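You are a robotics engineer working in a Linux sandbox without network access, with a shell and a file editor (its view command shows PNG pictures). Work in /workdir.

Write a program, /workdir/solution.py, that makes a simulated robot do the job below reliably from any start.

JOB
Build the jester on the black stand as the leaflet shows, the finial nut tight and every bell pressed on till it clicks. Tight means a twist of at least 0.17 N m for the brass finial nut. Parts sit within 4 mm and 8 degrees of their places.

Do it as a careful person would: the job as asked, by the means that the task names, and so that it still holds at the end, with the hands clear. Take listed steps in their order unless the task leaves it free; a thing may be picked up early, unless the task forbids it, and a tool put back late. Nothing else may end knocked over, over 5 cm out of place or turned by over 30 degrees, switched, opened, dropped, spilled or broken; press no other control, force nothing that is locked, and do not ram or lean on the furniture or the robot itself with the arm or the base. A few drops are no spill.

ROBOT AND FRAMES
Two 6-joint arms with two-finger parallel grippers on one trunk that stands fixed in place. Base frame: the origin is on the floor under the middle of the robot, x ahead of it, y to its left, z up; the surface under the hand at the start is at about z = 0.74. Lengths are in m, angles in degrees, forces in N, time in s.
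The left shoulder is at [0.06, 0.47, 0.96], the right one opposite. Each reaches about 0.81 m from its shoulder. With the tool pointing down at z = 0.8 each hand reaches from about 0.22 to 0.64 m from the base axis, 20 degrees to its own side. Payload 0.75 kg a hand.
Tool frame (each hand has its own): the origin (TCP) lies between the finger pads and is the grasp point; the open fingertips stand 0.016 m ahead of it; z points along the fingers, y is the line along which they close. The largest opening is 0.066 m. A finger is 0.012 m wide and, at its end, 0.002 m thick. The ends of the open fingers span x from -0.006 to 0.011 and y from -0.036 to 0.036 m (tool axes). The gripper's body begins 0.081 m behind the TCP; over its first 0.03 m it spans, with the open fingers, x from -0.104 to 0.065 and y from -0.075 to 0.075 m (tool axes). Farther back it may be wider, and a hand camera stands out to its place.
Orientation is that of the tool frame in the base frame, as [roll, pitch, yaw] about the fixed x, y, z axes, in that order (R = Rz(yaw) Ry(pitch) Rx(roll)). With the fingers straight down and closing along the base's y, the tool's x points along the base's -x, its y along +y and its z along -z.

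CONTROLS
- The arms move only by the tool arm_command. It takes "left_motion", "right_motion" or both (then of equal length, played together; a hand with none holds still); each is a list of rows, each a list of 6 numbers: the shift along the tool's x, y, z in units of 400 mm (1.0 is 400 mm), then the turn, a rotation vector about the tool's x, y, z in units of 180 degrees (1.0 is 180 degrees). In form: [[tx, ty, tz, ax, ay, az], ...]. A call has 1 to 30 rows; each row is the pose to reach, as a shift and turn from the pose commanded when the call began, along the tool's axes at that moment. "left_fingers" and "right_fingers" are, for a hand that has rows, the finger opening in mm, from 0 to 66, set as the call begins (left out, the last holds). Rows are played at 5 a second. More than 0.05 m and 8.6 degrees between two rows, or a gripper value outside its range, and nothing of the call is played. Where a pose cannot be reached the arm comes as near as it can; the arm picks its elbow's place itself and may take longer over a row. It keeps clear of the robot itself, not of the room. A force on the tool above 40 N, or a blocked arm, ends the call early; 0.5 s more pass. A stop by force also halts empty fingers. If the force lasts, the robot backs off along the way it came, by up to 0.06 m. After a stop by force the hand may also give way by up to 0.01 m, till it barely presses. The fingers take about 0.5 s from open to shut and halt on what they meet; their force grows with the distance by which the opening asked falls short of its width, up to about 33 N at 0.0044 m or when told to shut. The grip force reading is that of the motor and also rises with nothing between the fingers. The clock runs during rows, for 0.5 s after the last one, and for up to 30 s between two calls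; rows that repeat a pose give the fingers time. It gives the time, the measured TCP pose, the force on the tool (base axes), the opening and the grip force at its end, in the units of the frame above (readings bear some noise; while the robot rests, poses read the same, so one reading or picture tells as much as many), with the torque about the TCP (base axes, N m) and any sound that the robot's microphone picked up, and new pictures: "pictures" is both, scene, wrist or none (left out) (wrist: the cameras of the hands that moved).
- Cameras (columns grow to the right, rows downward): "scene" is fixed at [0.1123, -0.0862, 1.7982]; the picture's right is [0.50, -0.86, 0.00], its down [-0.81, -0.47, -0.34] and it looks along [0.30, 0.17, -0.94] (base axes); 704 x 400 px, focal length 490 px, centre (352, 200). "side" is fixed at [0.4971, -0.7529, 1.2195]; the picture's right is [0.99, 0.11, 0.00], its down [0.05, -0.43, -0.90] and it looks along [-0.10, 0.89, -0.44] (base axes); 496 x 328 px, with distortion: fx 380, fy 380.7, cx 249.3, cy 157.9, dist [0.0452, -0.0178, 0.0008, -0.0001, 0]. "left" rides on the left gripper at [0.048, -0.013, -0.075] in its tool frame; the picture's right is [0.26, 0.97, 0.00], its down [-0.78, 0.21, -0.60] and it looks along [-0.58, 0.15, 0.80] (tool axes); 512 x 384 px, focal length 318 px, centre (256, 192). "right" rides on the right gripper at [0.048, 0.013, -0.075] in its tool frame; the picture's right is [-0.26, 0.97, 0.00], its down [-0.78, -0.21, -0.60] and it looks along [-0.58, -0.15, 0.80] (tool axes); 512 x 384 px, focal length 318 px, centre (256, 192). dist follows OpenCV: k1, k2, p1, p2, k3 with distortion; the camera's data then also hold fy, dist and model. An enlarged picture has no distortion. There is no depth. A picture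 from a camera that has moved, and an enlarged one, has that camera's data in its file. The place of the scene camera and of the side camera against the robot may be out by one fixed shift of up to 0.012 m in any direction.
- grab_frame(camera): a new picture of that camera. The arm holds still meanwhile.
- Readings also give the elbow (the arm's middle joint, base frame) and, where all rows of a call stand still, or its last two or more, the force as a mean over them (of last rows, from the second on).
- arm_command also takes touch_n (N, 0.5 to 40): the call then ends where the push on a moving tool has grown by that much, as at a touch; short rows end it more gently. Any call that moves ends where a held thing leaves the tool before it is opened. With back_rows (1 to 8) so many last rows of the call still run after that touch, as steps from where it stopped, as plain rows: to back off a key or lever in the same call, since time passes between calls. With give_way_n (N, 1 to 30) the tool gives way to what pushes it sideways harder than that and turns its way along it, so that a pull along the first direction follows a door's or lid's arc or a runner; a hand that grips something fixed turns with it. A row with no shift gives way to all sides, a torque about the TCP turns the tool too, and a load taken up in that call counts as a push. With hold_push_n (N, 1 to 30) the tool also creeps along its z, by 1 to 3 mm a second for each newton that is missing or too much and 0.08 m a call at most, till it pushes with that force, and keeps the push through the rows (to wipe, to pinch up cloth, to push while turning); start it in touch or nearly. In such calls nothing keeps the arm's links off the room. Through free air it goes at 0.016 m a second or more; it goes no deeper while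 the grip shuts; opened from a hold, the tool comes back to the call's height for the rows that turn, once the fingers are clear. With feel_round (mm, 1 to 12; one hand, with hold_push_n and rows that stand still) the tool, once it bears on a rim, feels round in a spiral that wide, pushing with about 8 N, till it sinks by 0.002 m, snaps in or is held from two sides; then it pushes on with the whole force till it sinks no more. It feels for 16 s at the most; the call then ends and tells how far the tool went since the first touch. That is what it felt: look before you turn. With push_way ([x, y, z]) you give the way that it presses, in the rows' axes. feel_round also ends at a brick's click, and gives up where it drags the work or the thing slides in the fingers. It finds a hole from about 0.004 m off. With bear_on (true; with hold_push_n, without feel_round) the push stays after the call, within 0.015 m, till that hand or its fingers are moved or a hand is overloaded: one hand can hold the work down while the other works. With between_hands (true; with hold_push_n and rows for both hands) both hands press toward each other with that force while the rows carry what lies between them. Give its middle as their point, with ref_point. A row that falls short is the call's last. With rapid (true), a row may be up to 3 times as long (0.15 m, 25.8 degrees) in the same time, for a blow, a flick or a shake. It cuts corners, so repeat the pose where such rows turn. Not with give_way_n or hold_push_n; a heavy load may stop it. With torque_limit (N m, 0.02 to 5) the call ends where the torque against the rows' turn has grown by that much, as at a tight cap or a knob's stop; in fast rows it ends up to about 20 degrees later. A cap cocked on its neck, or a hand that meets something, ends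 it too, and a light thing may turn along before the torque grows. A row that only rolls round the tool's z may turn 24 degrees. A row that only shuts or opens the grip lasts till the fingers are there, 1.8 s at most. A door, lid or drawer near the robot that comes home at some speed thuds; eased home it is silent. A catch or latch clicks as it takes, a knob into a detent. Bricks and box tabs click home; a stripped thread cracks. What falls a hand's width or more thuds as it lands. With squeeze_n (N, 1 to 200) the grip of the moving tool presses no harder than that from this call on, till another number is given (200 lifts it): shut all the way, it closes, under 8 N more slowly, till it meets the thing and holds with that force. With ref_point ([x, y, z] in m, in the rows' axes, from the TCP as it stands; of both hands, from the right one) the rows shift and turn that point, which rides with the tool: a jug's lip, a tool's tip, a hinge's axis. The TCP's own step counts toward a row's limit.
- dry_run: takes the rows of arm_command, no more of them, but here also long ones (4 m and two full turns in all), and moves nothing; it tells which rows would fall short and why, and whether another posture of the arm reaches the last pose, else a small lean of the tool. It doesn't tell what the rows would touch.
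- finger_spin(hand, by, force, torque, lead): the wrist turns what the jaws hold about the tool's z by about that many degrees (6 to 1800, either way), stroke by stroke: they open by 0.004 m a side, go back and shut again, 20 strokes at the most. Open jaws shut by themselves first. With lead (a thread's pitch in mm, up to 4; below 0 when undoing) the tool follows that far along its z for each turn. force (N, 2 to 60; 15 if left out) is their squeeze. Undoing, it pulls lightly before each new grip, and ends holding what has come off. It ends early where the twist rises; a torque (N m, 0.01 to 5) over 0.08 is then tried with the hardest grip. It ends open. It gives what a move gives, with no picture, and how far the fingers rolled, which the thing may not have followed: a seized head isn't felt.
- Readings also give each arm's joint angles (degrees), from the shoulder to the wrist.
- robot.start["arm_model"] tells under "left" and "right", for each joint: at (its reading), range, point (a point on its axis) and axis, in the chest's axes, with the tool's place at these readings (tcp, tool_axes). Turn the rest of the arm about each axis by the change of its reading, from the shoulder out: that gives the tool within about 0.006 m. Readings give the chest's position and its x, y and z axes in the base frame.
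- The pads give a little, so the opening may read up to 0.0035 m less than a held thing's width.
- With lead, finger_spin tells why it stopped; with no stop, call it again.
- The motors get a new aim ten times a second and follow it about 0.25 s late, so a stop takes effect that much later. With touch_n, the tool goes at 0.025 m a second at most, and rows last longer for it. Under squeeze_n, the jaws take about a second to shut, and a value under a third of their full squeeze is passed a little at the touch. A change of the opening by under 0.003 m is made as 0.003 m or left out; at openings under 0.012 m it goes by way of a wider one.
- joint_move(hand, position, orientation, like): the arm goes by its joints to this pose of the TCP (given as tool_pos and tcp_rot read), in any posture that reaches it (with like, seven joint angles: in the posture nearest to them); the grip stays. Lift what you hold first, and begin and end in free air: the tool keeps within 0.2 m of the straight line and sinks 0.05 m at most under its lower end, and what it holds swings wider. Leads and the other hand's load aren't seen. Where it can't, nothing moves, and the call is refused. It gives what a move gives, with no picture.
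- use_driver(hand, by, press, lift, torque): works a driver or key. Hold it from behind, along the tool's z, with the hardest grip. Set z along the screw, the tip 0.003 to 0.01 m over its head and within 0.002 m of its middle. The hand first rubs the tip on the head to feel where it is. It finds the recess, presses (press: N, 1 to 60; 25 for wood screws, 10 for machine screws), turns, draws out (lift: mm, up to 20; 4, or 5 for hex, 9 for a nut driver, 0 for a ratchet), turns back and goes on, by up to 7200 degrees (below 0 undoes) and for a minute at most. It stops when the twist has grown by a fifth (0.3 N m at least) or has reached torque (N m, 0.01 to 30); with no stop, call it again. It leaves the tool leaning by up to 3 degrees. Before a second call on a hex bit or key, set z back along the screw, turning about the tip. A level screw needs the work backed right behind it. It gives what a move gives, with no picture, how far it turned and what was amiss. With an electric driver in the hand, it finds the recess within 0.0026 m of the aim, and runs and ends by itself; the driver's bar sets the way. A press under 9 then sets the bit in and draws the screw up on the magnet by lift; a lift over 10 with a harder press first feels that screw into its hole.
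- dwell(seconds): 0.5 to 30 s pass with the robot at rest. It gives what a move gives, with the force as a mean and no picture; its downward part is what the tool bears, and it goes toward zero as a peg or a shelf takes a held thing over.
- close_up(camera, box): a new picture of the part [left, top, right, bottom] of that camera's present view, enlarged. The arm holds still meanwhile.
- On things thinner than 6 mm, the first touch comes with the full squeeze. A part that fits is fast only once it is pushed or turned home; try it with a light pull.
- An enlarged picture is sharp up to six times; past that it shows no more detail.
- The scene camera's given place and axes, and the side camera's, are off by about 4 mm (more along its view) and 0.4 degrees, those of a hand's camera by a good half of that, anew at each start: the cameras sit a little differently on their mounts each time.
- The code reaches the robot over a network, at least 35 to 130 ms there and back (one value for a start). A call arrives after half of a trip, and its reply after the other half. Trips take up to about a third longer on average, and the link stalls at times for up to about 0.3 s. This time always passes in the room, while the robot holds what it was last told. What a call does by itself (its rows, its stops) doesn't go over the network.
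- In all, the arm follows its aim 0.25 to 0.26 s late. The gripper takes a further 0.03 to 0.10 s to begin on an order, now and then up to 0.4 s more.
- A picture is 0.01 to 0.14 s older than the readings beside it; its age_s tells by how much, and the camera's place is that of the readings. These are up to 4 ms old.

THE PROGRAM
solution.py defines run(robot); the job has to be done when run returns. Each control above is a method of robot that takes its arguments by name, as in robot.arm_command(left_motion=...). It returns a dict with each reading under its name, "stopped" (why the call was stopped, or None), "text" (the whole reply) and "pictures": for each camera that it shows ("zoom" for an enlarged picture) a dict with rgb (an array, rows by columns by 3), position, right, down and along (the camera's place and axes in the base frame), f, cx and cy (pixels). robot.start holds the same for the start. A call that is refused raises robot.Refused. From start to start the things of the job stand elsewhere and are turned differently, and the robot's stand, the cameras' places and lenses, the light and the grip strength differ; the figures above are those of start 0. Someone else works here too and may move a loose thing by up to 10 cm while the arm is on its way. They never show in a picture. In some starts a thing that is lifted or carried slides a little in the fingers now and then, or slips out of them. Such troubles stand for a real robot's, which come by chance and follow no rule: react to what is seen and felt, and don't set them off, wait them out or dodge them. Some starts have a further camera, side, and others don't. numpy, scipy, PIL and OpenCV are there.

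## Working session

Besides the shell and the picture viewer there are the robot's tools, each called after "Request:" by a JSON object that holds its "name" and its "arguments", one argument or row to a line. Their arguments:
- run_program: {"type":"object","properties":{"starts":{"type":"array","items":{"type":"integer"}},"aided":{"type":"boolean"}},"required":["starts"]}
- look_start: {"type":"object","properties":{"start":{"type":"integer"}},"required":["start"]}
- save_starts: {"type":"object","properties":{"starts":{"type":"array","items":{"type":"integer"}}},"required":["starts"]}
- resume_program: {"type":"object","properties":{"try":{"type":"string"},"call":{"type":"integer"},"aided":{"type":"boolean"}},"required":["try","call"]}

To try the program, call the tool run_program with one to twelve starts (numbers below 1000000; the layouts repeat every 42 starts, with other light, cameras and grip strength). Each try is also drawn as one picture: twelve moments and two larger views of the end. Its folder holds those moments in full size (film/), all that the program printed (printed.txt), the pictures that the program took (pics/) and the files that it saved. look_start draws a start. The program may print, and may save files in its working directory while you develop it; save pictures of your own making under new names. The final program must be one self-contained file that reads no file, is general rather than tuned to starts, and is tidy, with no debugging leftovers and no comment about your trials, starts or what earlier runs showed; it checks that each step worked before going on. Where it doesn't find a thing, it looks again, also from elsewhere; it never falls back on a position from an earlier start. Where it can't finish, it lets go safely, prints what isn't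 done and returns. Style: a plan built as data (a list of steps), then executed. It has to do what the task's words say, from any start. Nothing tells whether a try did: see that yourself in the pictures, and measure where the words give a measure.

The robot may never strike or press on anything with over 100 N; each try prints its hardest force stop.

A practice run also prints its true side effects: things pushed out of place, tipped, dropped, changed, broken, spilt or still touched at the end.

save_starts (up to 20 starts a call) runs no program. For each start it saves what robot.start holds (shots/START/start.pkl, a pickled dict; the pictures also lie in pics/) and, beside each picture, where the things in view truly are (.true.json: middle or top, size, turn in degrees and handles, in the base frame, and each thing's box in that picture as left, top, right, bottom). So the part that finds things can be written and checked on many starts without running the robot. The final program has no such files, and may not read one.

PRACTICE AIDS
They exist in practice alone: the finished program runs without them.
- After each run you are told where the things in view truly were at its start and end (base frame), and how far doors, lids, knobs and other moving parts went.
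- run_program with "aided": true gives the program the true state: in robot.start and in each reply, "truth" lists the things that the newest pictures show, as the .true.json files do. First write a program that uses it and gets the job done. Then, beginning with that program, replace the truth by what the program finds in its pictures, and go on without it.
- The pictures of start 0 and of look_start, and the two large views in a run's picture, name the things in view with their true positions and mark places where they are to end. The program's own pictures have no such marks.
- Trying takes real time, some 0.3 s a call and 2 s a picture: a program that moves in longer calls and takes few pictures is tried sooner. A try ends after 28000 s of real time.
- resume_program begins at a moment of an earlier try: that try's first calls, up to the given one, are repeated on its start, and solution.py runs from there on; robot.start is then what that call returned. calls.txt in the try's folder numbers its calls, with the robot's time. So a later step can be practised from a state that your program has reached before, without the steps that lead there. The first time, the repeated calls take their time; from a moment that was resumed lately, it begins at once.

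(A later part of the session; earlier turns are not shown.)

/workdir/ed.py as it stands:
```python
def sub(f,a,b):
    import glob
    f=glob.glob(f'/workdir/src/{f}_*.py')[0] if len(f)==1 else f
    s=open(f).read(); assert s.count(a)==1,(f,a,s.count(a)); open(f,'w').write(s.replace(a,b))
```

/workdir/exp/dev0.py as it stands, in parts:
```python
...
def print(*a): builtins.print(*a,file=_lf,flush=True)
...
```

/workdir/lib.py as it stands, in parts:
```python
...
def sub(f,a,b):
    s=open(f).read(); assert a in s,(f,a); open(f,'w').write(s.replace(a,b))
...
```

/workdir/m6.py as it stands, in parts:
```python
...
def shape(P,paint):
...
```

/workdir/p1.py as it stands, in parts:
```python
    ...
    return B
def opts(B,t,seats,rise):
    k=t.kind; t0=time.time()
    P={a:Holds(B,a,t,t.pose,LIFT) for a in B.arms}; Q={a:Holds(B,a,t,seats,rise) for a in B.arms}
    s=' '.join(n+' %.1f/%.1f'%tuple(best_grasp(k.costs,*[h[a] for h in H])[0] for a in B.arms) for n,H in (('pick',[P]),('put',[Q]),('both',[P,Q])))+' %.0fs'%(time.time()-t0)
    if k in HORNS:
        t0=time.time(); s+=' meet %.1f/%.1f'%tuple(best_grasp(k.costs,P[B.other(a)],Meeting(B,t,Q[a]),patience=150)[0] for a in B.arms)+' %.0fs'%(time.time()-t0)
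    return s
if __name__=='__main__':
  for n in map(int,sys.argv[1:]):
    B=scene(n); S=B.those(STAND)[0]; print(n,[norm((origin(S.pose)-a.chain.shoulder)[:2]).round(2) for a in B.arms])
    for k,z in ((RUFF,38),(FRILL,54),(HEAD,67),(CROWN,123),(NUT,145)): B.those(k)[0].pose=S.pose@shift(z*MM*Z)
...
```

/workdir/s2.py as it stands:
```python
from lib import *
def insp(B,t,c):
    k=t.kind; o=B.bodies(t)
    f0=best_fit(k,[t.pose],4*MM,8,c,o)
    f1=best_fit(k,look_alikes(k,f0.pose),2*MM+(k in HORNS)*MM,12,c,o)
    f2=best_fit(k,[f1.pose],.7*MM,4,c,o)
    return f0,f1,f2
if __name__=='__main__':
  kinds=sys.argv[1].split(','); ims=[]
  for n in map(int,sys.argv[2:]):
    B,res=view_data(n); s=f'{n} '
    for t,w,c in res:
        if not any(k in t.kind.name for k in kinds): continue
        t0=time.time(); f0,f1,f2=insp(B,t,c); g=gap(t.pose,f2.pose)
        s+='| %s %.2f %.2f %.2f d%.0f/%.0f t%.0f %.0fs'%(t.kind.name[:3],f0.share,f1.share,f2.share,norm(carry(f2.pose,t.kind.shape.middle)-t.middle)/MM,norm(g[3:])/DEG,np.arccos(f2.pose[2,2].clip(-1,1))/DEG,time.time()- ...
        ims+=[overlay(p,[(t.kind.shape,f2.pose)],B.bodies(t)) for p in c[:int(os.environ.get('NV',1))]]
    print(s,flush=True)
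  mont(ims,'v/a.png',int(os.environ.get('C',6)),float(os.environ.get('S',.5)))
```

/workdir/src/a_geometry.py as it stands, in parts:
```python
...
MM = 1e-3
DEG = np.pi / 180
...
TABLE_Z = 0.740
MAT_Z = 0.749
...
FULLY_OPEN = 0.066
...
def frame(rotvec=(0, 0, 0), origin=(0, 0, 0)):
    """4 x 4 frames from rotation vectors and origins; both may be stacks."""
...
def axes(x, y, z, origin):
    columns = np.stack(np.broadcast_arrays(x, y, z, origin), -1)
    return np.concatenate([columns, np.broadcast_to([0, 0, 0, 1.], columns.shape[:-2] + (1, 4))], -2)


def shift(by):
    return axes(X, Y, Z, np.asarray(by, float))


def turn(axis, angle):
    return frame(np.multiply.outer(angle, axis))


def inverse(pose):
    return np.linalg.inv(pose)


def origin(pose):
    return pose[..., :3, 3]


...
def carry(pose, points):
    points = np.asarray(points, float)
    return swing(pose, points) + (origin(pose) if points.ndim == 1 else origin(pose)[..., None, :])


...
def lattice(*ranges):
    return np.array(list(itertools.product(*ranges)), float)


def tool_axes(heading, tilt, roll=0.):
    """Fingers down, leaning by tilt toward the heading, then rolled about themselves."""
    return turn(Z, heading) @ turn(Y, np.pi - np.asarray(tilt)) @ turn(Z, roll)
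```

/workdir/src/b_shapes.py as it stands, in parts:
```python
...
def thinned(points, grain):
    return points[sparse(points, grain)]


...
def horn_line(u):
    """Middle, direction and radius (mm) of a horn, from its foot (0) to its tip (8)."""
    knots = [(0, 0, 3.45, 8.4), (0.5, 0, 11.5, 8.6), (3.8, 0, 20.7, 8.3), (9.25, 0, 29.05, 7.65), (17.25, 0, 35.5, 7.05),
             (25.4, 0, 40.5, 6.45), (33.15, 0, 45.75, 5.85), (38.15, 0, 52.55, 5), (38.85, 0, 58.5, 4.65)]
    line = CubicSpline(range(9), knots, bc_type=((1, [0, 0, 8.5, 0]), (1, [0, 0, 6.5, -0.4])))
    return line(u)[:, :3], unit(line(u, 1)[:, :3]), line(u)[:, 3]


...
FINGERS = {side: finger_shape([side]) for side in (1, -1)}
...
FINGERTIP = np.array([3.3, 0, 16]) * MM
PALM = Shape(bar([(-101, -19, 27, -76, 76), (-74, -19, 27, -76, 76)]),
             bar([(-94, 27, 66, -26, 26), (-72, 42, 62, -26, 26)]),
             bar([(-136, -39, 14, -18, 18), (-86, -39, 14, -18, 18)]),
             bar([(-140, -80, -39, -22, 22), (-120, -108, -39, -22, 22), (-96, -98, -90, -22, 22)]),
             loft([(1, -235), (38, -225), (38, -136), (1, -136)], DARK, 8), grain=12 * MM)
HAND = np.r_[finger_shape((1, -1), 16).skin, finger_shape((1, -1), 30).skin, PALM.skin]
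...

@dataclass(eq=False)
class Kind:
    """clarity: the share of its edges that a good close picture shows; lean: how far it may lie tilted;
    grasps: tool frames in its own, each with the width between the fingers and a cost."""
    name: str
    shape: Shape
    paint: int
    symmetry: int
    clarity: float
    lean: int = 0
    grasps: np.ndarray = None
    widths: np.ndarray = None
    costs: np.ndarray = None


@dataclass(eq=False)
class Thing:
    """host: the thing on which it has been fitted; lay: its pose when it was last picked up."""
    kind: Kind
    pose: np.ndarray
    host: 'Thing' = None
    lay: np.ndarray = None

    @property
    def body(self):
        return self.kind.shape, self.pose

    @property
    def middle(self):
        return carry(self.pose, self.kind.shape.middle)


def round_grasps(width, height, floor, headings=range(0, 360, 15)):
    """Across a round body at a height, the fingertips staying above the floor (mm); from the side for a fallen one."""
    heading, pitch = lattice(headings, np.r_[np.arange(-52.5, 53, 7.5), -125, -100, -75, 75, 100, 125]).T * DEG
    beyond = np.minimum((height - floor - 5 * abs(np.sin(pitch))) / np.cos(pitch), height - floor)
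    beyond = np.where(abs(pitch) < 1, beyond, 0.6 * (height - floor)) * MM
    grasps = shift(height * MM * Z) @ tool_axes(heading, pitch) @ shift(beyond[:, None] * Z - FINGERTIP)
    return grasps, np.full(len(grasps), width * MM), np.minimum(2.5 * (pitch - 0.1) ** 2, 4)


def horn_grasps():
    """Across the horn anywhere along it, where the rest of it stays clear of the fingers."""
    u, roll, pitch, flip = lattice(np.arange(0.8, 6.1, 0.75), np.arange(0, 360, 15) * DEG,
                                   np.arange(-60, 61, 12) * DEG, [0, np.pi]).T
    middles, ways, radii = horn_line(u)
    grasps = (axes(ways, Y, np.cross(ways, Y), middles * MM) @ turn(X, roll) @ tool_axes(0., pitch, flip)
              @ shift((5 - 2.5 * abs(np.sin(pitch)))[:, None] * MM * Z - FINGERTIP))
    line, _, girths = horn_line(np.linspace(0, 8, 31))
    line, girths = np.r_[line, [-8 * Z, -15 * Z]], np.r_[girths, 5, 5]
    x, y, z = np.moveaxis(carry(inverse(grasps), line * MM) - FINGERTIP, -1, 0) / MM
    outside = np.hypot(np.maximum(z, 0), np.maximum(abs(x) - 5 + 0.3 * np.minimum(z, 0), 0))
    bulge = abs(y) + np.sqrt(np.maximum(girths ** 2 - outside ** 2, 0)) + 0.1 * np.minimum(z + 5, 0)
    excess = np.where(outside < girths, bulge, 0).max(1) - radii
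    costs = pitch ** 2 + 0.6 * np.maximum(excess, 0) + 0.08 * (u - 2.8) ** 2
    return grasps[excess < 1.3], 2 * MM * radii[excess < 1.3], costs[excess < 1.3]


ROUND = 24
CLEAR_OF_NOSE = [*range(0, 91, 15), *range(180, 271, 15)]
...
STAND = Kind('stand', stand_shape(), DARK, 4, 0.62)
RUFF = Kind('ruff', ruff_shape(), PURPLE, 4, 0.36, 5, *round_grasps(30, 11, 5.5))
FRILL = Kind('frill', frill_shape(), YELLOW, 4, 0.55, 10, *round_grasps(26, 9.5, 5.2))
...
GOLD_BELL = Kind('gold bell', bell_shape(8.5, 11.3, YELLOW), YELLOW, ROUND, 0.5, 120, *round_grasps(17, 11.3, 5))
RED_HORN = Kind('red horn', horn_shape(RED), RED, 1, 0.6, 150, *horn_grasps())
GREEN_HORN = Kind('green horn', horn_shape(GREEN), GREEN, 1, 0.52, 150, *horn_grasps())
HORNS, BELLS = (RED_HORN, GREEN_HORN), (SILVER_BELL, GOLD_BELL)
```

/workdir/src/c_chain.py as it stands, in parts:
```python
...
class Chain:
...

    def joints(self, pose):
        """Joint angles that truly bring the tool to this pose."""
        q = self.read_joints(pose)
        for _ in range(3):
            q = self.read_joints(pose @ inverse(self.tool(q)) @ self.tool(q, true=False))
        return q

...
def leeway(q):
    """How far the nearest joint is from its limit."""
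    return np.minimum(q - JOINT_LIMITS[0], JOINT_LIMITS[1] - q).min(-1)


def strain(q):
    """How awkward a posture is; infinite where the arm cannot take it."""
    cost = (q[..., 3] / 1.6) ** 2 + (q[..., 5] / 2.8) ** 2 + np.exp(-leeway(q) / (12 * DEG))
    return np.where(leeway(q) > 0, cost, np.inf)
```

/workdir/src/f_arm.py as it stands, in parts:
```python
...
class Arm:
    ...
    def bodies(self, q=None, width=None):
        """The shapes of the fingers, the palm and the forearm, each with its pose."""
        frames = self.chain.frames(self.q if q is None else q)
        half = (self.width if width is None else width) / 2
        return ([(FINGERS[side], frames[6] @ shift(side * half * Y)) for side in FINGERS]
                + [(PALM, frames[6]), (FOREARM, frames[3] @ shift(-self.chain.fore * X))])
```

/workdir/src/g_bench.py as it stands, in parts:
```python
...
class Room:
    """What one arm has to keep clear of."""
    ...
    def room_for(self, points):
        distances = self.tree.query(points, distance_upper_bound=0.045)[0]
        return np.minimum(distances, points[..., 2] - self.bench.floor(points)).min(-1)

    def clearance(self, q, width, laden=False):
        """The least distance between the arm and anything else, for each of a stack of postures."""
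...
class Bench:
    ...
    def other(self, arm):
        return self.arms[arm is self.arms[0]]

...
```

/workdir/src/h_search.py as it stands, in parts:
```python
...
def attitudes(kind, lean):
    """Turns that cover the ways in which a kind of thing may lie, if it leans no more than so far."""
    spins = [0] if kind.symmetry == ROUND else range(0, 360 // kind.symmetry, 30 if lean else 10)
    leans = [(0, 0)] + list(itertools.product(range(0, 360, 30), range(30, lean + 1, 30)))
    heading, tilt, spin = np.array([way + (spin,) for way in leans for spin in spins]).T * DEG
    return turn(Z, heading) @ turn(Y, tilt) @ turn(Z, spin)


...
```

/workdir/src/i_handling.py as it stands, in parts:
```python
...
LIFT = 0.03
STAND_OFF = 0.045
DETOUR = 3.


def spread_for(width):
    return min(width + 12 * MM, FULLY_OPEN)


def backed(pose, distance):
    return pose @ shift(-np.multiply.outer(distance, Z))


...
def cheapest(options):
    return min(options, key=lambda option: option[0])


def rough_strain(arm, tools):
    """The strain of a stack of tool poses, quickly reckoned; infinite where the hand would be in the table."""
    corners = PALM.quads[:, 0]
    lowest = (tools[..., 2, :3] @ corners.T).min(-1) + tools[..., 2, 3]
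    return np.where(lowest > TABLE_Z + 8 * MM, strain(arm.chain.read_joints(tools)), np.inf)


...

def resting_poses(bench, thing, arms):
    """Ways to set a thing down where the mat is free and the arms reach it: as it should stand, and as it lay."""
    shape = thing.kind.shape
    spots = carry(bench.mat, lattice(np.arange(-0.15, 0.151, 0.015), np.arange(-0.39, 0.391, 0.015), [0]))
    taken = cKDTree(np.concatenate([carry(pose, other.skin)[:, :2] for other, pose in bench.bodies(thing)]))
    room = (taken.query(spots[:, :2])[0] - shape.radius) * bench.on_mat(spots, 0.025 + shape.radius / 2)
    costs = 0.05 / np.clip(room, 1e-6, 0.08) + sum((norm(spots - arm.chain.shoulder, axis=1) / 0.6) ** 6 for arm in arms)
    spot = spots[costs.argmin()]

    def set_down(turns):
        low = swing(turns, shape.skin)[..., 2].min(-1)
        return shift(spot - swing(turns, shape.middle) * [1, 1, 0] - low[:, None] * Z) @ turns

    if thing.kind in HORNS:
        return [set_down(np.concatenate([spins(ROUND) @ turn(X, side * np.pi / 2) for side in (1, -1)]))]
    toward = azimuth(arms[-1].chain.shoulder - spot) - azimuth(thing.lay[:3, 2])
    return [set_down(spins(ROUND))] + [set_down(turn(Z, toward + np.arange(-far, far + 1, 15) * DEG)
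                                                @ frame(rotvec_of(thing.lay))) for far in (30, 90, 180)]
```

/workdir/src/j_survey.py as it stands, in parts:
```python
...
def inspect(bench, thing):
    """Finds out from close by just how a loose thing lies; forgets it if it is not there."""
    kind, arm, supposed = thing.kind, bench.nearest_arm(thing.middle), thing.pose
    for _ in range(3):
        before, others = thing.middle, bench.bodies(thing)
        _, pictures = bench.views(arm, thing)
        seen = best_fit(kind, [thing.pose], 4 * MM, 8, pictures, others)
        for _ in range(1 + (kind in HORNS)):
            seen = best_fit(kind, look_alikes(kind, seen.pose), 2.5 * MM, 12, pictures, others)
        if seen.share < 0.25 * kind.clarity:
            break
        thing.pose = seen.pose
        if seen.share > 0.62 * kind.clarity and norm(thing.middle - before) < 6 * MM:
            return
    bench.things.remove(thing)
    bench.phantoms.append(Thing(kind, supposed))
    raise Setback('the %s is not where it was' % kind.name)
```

```bash
cd /workdir && python3 - <<'E'
import re
from ed import sub
s=open('src/b_shapes.py').read()
i=s.index('@dataclass(eq=False)\nclass Kind'); j=s.index('@dataclass(eq=False)\nclass Thing')
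s=s[:i]+'''@dataclass
class Grasps:
    """Tool frames in a thing's own, each with the width held, the opening for going round it, and a cost."""
    frame: np.ndarray
    width: np.ndarray
    opening: np.ndarray
    cost: np.ndarray

    def __getitem__(self, which):
        return Grasps(self.frame[which], self.width[which], self.opening[which], self.cost[which])


@dataclass(eq=False)
class Kind:
    """clarity: the share of its edges that a good close picture shows; lean: how far it may lie tilted;
    makeshifts: grasps that only serve to get it out of an awkward place."""
    name: str
    shape: Shape
    paint: int
    symmetry: int
    clarity: float
    lean: int = 0
    grasps: Grasps = None
    makeshifts: Grasps = None


'''+s[j:]
i=s.index('def horn_grasps'); j=s.index('ROUND = 24')
s=s[:i]+'''def horn_grasps(places, skews, depths, slack):
    """Across the horn at places along it, so many degrees askew, the fingertips so many mm past its middle."""
    line, _, girths = horn_line(np.linspace(0, 8, 31))
    line, girths = np.r_[line, np.outer([-3, -7, -11, -15], Z)], np.r_[girths, [4.7] * 4]
    roll, pitch, flip = lattice(range(0, 360, 12), range(-60, 61, 10), [0, 180]).T * DEG
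    found = []
    for u, skew, depth in itertools.product(places, skews, depths):
        (middle,), (way,), (radius,) = horn_line([u]) if u > 0 else ([-11 * Z], [Z], [4.1])
        tips = (axes(way, Y, np.cross(way, Y), middle * MM) @ turn(X, roll) @ tool_axes(skew * DEG, pitch, flip)
                @ shift((depth - 2.5 * abs(np.sin(pitch)))[:, None] * MM * Z))
        x, y, z = np.moveaxis(carry(inverse(tips), line * MM), -1, 0) / MM
        outside = np.hypot(np.maximum(z, 0), np.maximum(abs(x) - 5 + 0.3 * np.minimum(z, 0), 0))
        bulge = abs(y) + np.sqrt(np.maximum(girths ** 2 - outside ** 2, 0)) + 0.1 * np.minimum(z + 5, 0)
        excess = np.maximum(np.where(outside < girths, bulge, 0).max(1) - radius, 0)
        costs = pitch ** 2 + 0.5 * excess + 0.08 * (u - 2.8) ** 2 + ((5 - depth) / 3) ** 2
        columns = tips @ shift(-FINGERTIP), 0 * costs + 2 * MM * radius, 2 * MM * (radius + excess + slack), costs
        found.append([column[excess < 1.3 + 0.2 * abs(skew)] for column in columns])
    return Grasps(*map(np.concatenate, zip(*found)))


HORN_GRASPS = (horn_grasps(np.arange(0.8, 6.1, 0.75), [0], [5], 4),
               horn_grasps([-1, 0.7, 1.6, 2.5, 3.4, 4.3, 5.2, 6.1, 7], [-36, -18, 0, 18, 36], [3, 0.5], 2.2))
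'''+s[j:]
s=s.replace('*horn_grasps())','*HORN_GRASPS)').replace('*round_grasps','round_grasps')
s=s.replace('''    return grasps, np.full(len(grasps), width * MM), np.minimum(2.5 * (pitch - 0.1) ** 2, 4)
''','''    widths = np.full(len(grasps), width * MM)
    return Grasps(grasps, widths, np.minimum(widths + 10 * MM, FULLY_OPEN), np.minimum(2.5 * (pitch - 0.1) ** 2, 4))
''')
open('src/b_shapes.py','w').write(s)
s=open('src/i_handling.py').read()
s=s.replace('''def spread_for(width):
    return min(width + 12 * MM, FULLY_OPEN)


''','')
i=s.index('def rough_strain'); j=s.index('def resting_poses')
s=s[:i]+'''def present_grasp(arm):
    width = np.array([arm.width + 2 * MM])
    return Grasps(inverse(arm.grip)[None], width, np.minimum(width + 7 * MM, FULLY_OPEN), np.zeros(1))


def rough_strain(arm, tools):
    """The strain of a stack of tool poses, quickly reckoned; infinite where the palm would be in the table."""
    strains = np.full(tools.shape[:-2], np.inf)
    lowest = (tools[..., 2, :3] @ PALM.quads[:, 0].T).min(-1) + tools[..., 2, 3]
    wrists = origin(tools) - arm.chain.hand * tools[..., :3, 2] - arm.chain.shoulder
    possible = (lowest > TABLE_Z + 6 * MM) & (norm(wrists, axis=-1) < arm.chain.upper + arm.chain.fore + 0.03)
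    if possible.any():
        strains[possible] = strain(arm.chain.joints(tools[possible], rounds=1))
    return strains


class Holds:
    """How well an arm can hold a thing by each of some grasps, at any of some poses and lifted from there."""

    def __init__(self, bench, arm, thing, grasps, poses, rise):
        self.arm, self.rise, self.room = arm, rise, Room(bench, arm, bench.bodies(thing))
        self.grasps, self.poses = grasps, np.reshape(poses, (-1, 4, 4))
        tools = self.poses[:, None] @ grasps.frame
        self.strains = (rough_strain(arm, tools) + rough_strain(arm, shift(rise * Z) @ tools)) / 2
        for side in FINGERS:
            n, k = np.nonzero(self.strains < np.inf)
            fingers = tools[n, k] @ shift(side * grasps.opening[k, None] / 2 * Y)
            touching = self.room.room_for(carry(fingers, thinned(FINGERS[side].points, 8 * MM))) < LEAST_ROOM
            self.strains[n[touching], k[touching]] = np.inf
        self.costs = self.strains.min(0)
        self.cramps = {}

    def cramp(self, tool, grasp):
        """The cost of the nearness of other things to the hand; infinite if it would touch them."""
        lifts = shift(np.linspace(0, self.rise, int(self.rise / 0.015) + 2)[:, None] * Z) @ tool
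        q = self.arm.chain.joints(np.r_[backed(tool, np.array([0, 0.01, 0.025, STAND_OFF])), lifts])
        room = self.room.clearance(q[:4], grasp.opening).min() if leeway(q).min() > 0 else 0
        if room > LEAST_ROOM:
            room = min(room, self.room.clearance(q[4:], grasp.width).min())
        return 3 * MM / (room + MM) if room > LEAST_ROOM else np.inf

    def best(self, k):
        """The least cost of holding by one grasp, and the pose for it."""
        best = np.inf, None
        for n in np.argsort(self.strains[:, k]):
            if self.strains[n, k] + 0.2 >= best[0]:
                break
            tool = self.poses[n] @ self.grasps.frame[k]
            key = tuple(np.round(tool.ravel(), 4))
            if key not in self.cramps:
                self.cramps[key] = self.cramp(tool, self.grasps[k])
            best = cheapest([best, (self.strains[n, k] + self.cramps[key], self.poses[n])])
        return best


def best_grasp(*holds, patience=300):
    """The cost of the grasp that suits all the holds best, and that grasp."""
    least = holds[0].grasps.cost + sum(hold.costs for hold in holds)
    best = np.inf, None
    for k in np.argsort(least)[:patience]:
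        cost = least[k]
        if cost + 0.3 >= best[0]:
            break
        for hold in holds:
            cost = cost + hold.best(k)[0] - hold.costs[k] if cost < best[0] else np.inf
        best = cheapest([best, (cost, holds[0].grasps[k])])
    return best


class Meeting:
    """How well a thing held by each of some grasps can be passed in the air to the hand that is to seat it."""

    def __init__(self, bench, thing, grasps, puts):
        self.bench, self.thing, self.grasps, self.puts = bench, thing, grasps, puts
        self.taker, self.giver = puts.arm, bench.other(puts.arm)
        places = lattice([bench.mat[0, 3] - 0.12], [-0.09, 0, 0.07], [MAT_Z + 0.11])
        turns = attitudes(thing.kind, 90) @ shift(-thing.kind.shape.middle)
        self.poses = (shift(places)[:, None] @ turns).reshape(-1, 4, 4)
        self.takes = []
        for k in np.argsort(puts.grasps.cost + puts.costs)[np.unique(np.geomspace(1, 600, 70).astype(int)) - 1]:
            take, cost = puts.grasps[k], puts.best(k)[0]
            if cost < np.inf:
                self.takes.append((cost + take.cost + rough_strain(self.taker, self.poses @ take.frame), take))
        self.costs = np.full(len(grasps.cost), min((costs.min() for costs, _ in self.takes), default=np.inf) + 2)

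    def best(self, k):
        """The least cost for one grasp of the giver's, the thing's pose at the meeting, and the taker's grasp."""
        given = self.grasps.frame[k]
        hand, strains = cKDTree(carry(given, HAND)), rough_strain(self.giver, self.poses @ given)
        options = []
        for costs, take in self.takes:
            if norm(carry(given, FINGERTIP) - carry(take.frame, FINGERTIP)) > 15 * MM:
                apart = hand.query(carry(take.frame, HAND), distance_upper_bound=0.02)[0].min()
                if apart > 5 * MM:
                    totals = costs + strains + 8 * MM / apart
                    options += [(totals[n], self.poses[n], take) for n in np.argsort(totals)[:4] if totals[n] < np.inf]
        for cost, pose, take in sorted(options, key=lambda option: option[0])[:12]:
            giving = self.giver.chain.joints(backed(pose @ given, np.array([0, STAND_OFF])))
            taking = self.taker.chain.joints(backed(pose @ take.frame, np.array([0, STAND_OFF])))
            others, offering = self.bench.bodies(self.thing), self.giver.bodies(giving[0])[2:]
            if (min(leeway(giving).min(), leeway(taking).min()) > 0
                    and self.puts.room.room_for(carry(pose, self.thing.kind.shape.skin)) > 0.02
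                    and Room(self.bench, self.giver, others).clearance(giving, 0.03).min() > 0.02
                    and Room(self.bench, self.taker, others + offering).clearance(taking, 0.03).min() > 0.02):
                return cost, pose, take
        return np.inf, None, None


'''+s[j:]
s=s.replace('DETOUR = 3.\n','LEAST_ROOM = 0.6 * MM\nDETOUR = 3.\n')
open('src/i_handling.py','w').write(s)
sub('c','def joints(self, pose):','def joints(self, pose, rounds=3):')
sub('c','for _ in range(3):','for _ in range(rounds):')
E
python3 - <<'E'
s=open('/workdir/p1.py').read()
i=s.index('def opts'); j=s.index("if __name__")
s=s[:i]+'''def opts(B,t,seats,rise):
    k=t.kind; t0=time.time()
    P={a:Holds(B,a,t,k.grasps,t.pose,LIFT) for a in B.arms}; Q={a:Holds(B,a,t,k.grasps,seats,rise) for a in B.arms}
    s=' '.join(n+' %.1f/%.1f'%tuple(best_grasp(*[h[a] for h in H])[0] for a in B.arms) for n,H in (('pick',[P]),('put',[Q]),('both',[P,Q])))+' %.0fs'%(time.time()-t0)
    if k in HORNS:
        t0=time.time(); s+=' meet %.1f/%.1f'%tuple(best_grasp(P[B.other(a)],Meeting(B,t,k.grasps,Q[a]),patience=50)[0] if P[B.other(a)].costs.min()<np.inf else np.inf for a in B.arms)+' %.0fs'%(time.time()-t0)
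        t0=time.time(); c,g=cheapest([best_grasp(Holds(B,a,t,k.makeshifts,t.pose,LIFT)) for a in B.arms]); s+=' rough %.1f %.0fs'%(c,time.time()-t0)
        if g: T=t.pose@g.frame; s+=' own %.1f w %.0f/%.0f lean %.0f tilt %.0f'%(g.cost,g.width/MM,g.opening/MM,np.arccos(-T[2,2])/DEG,np.arcsin(abs(T[2,1]))/DEG)
    return s
'''+s[j:]
open('/workdir/p1.py','w').write(s)
E
cd /workdir; python3 -c "
import time;t=time.time()
from lib import *
print(time.time()-t,[len(g.cost) for g in HORN_GRASPS])"; python3 p1.py 1 2 7 & python3 p1.py 9 12 16 19 > v/o.txt; wait; cat v/o.txt
```

```text
0.4447176456451416 [4540, 44056]
1 [np.float64(0.67), np.float64(0.62)]
   3 pick inf/1.5 put 0.8/1.0 both inf/3.8 2s meet 5.3/inf 3s rough 1.9 2s own 0.9 w 17/22 lean 27 tilt 6
   0 pick inf/2.9 put 0.7/0.7 both inf/inf 6s meet inf/inf 2s rough 2.5 9s own 1.3 w 17/23 lean 33 tilt 30
   2 pick inf/2.7 put 1.0/1.1 both inf/inf 2s meet 8.6/inf 3s rough 2.7 1s own 1.7 w 17/22 lean 30 tilt 20
   1 pick inf/2.7 put 1.3/1.0 both inf/inf 2s meet 5.3/inf 2s rough 2.5 1s own 0.9 w 17/23 lean 14 tilt 14
2 [np.float64(0.61), np.float64(0.72)]
   2 pick inf/inf put 0.5/1.1 both inf/inf 0s meet inf/inf 0s rough inf 1s
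   3 pick inf/1.4 put 0.9/1.3 both inf/inf 1s meet 4.4/inf 5s rough 1.6 0s own 0.9 w 17/23 lean 12 tilt 2
   1 pick inf/inf put 0.9/2.0 both inf/inf 1s meet inf/inf 0s rough 3.5 1s own 1.0 w 15/21 lean 33 tilt 32
   0 pick inf/inf put 1.1/1.2 both inf/inf 1s meet inf/inf 0s rough 4.0 1s own 1.9 w 8/14 lean 37 tilt 37
7 [np.float64(0.54), np.float64(0.7)]
   0 pick 1.7/0.7 put 0.4/1.1 both 2.4/1.8 3s meet 5.9/4.6 7s rough 1.1 6s own 0.8 w 15/20 lean 20 tilt 9
   1 pick inf/2.8 put 0.9/1.1 both inf/inf 1s meet inf/inf 1s rough 2.5 1s own 1.1 w 17/22 lean 32 tilt 2
   3 pick inf/inf put 0.9/1.5 both inf/inf 1s meet inf/inf 1s rough 3.2 5s own 2.3 w 8/15 lean 21 tilt 2
   2 pick inf/inf put 0.8/1.1 both inf/inf 2s meet inf/inf 3s rough 3.3 12s own 1.3 w 17/23 lean 45 tilt 22
9 [np.float64(0.59), np.float64(0.69)]
   0 pick inf/2.4 put 0.6/0.8 both inf/inf 1s meet 7.4/inf 2s rough 2.2 2s own 0.9 w 17/23 lean 12 tilt 2
   3 pick inf/1.7 put 0.6/1.2 both inf/inf 1s meet 4.6/inf 3s rough 1.8 1s own 1.0 w 17/23 lean 8 tilt 1
   1 pick inf/4.7 put 0.9/0.9 both inf/inf 1s meet inf/inf 1s rough 3.3 3s own 1.5 w 17/24 lean 23 tilt 10
   2 pick inf/1.4 put 1.0/1.1 both inf/5.1 3s meet 4.5/inf 2s rough 1.6 1s own 0.9 w 16/22 lean 3 tilt 2
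12 [np.float64(0.56), np.float64(0.69)]
   2 pick inf/2.7 put 0.4/1.1 both inf/inf 2s meet 5.3/inf 2s rough 2.6 3s own 0.9 w 17/23 lean 15 tilt 15
   3 pick inf/1.8 put 0.9/1.1 both inf/inf 1s meet 7.0/inf 4s rough 2.0 1s own 0.9 w 14/19 lean 12 tilt 12
   1 pick inf/0.9 put 0.9/1.5 both inf/inf 1s meet 3.2/inf 2s rough 1.3 2s own 0.6 w 17/22 lean 28 tilt 7
   0 pick inf/3.1 put 0.8/1.1 both inf/inf 1s meet 6.1/inf 2s rough 2.9 2s own 1.4 w 17/23 lean 29 tilt 1
16 [np.float64(0.49), np.float64(0.76)]
   2 pick 2.3/inf put 0.5/1.5 both inf/inf 1s meet inf/7.0 1s rough 2.4 1s own 1.0 w 16/22 lean 23 tilt 2
   3 pick inf/0.9 put 0.9/inf both inf/inf 1s meet 5.2/inf 4s rough 1.3 1s own 0.9 w 14/19 lean 14 tilt 9
   1 pick inf/2.0 put 0.8/1.8 both inf/inf 1s meet 5.0/inf 3s rough 2.1 1s own 1.3 w 17/23 lean 20 tilt 1
   0 pick inf/inf put 0.7/1.9 both inf/inf 1s meet inf/inf 2s rough 3.9 3s own 1.3 w 17/23 lean 20 tilt 9
19 [np.float64(0.53), np.float64(0.68)]
   3 pick inf/inf put 0.6/0.7 both inf/inf 1s meet inf/inf 2s rough 2.7 1s own 1.1 w 17/22 lean 33 tilt 33
   2 pick 2.3/inf put 0.6/1.2 both inf/inf 2s meet inf/6.3 5s rough 2.1 1s own 0.9 w 14/19 lean 14 tilt 4
   0 pick 4.0/inf put 0.8/0.9 both inf/inf 2s meet inf/6.1 1s rough 3.2 6s own 1.4 w 17/23 lean 31 tilt 11
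   1 pick inf/2.8 put 0.7/1.2 both inf/inf 2s meet 5.4/inf 2s rough 2.5 2s own 0.9 w 14/19 lean 14 tilt 4
```

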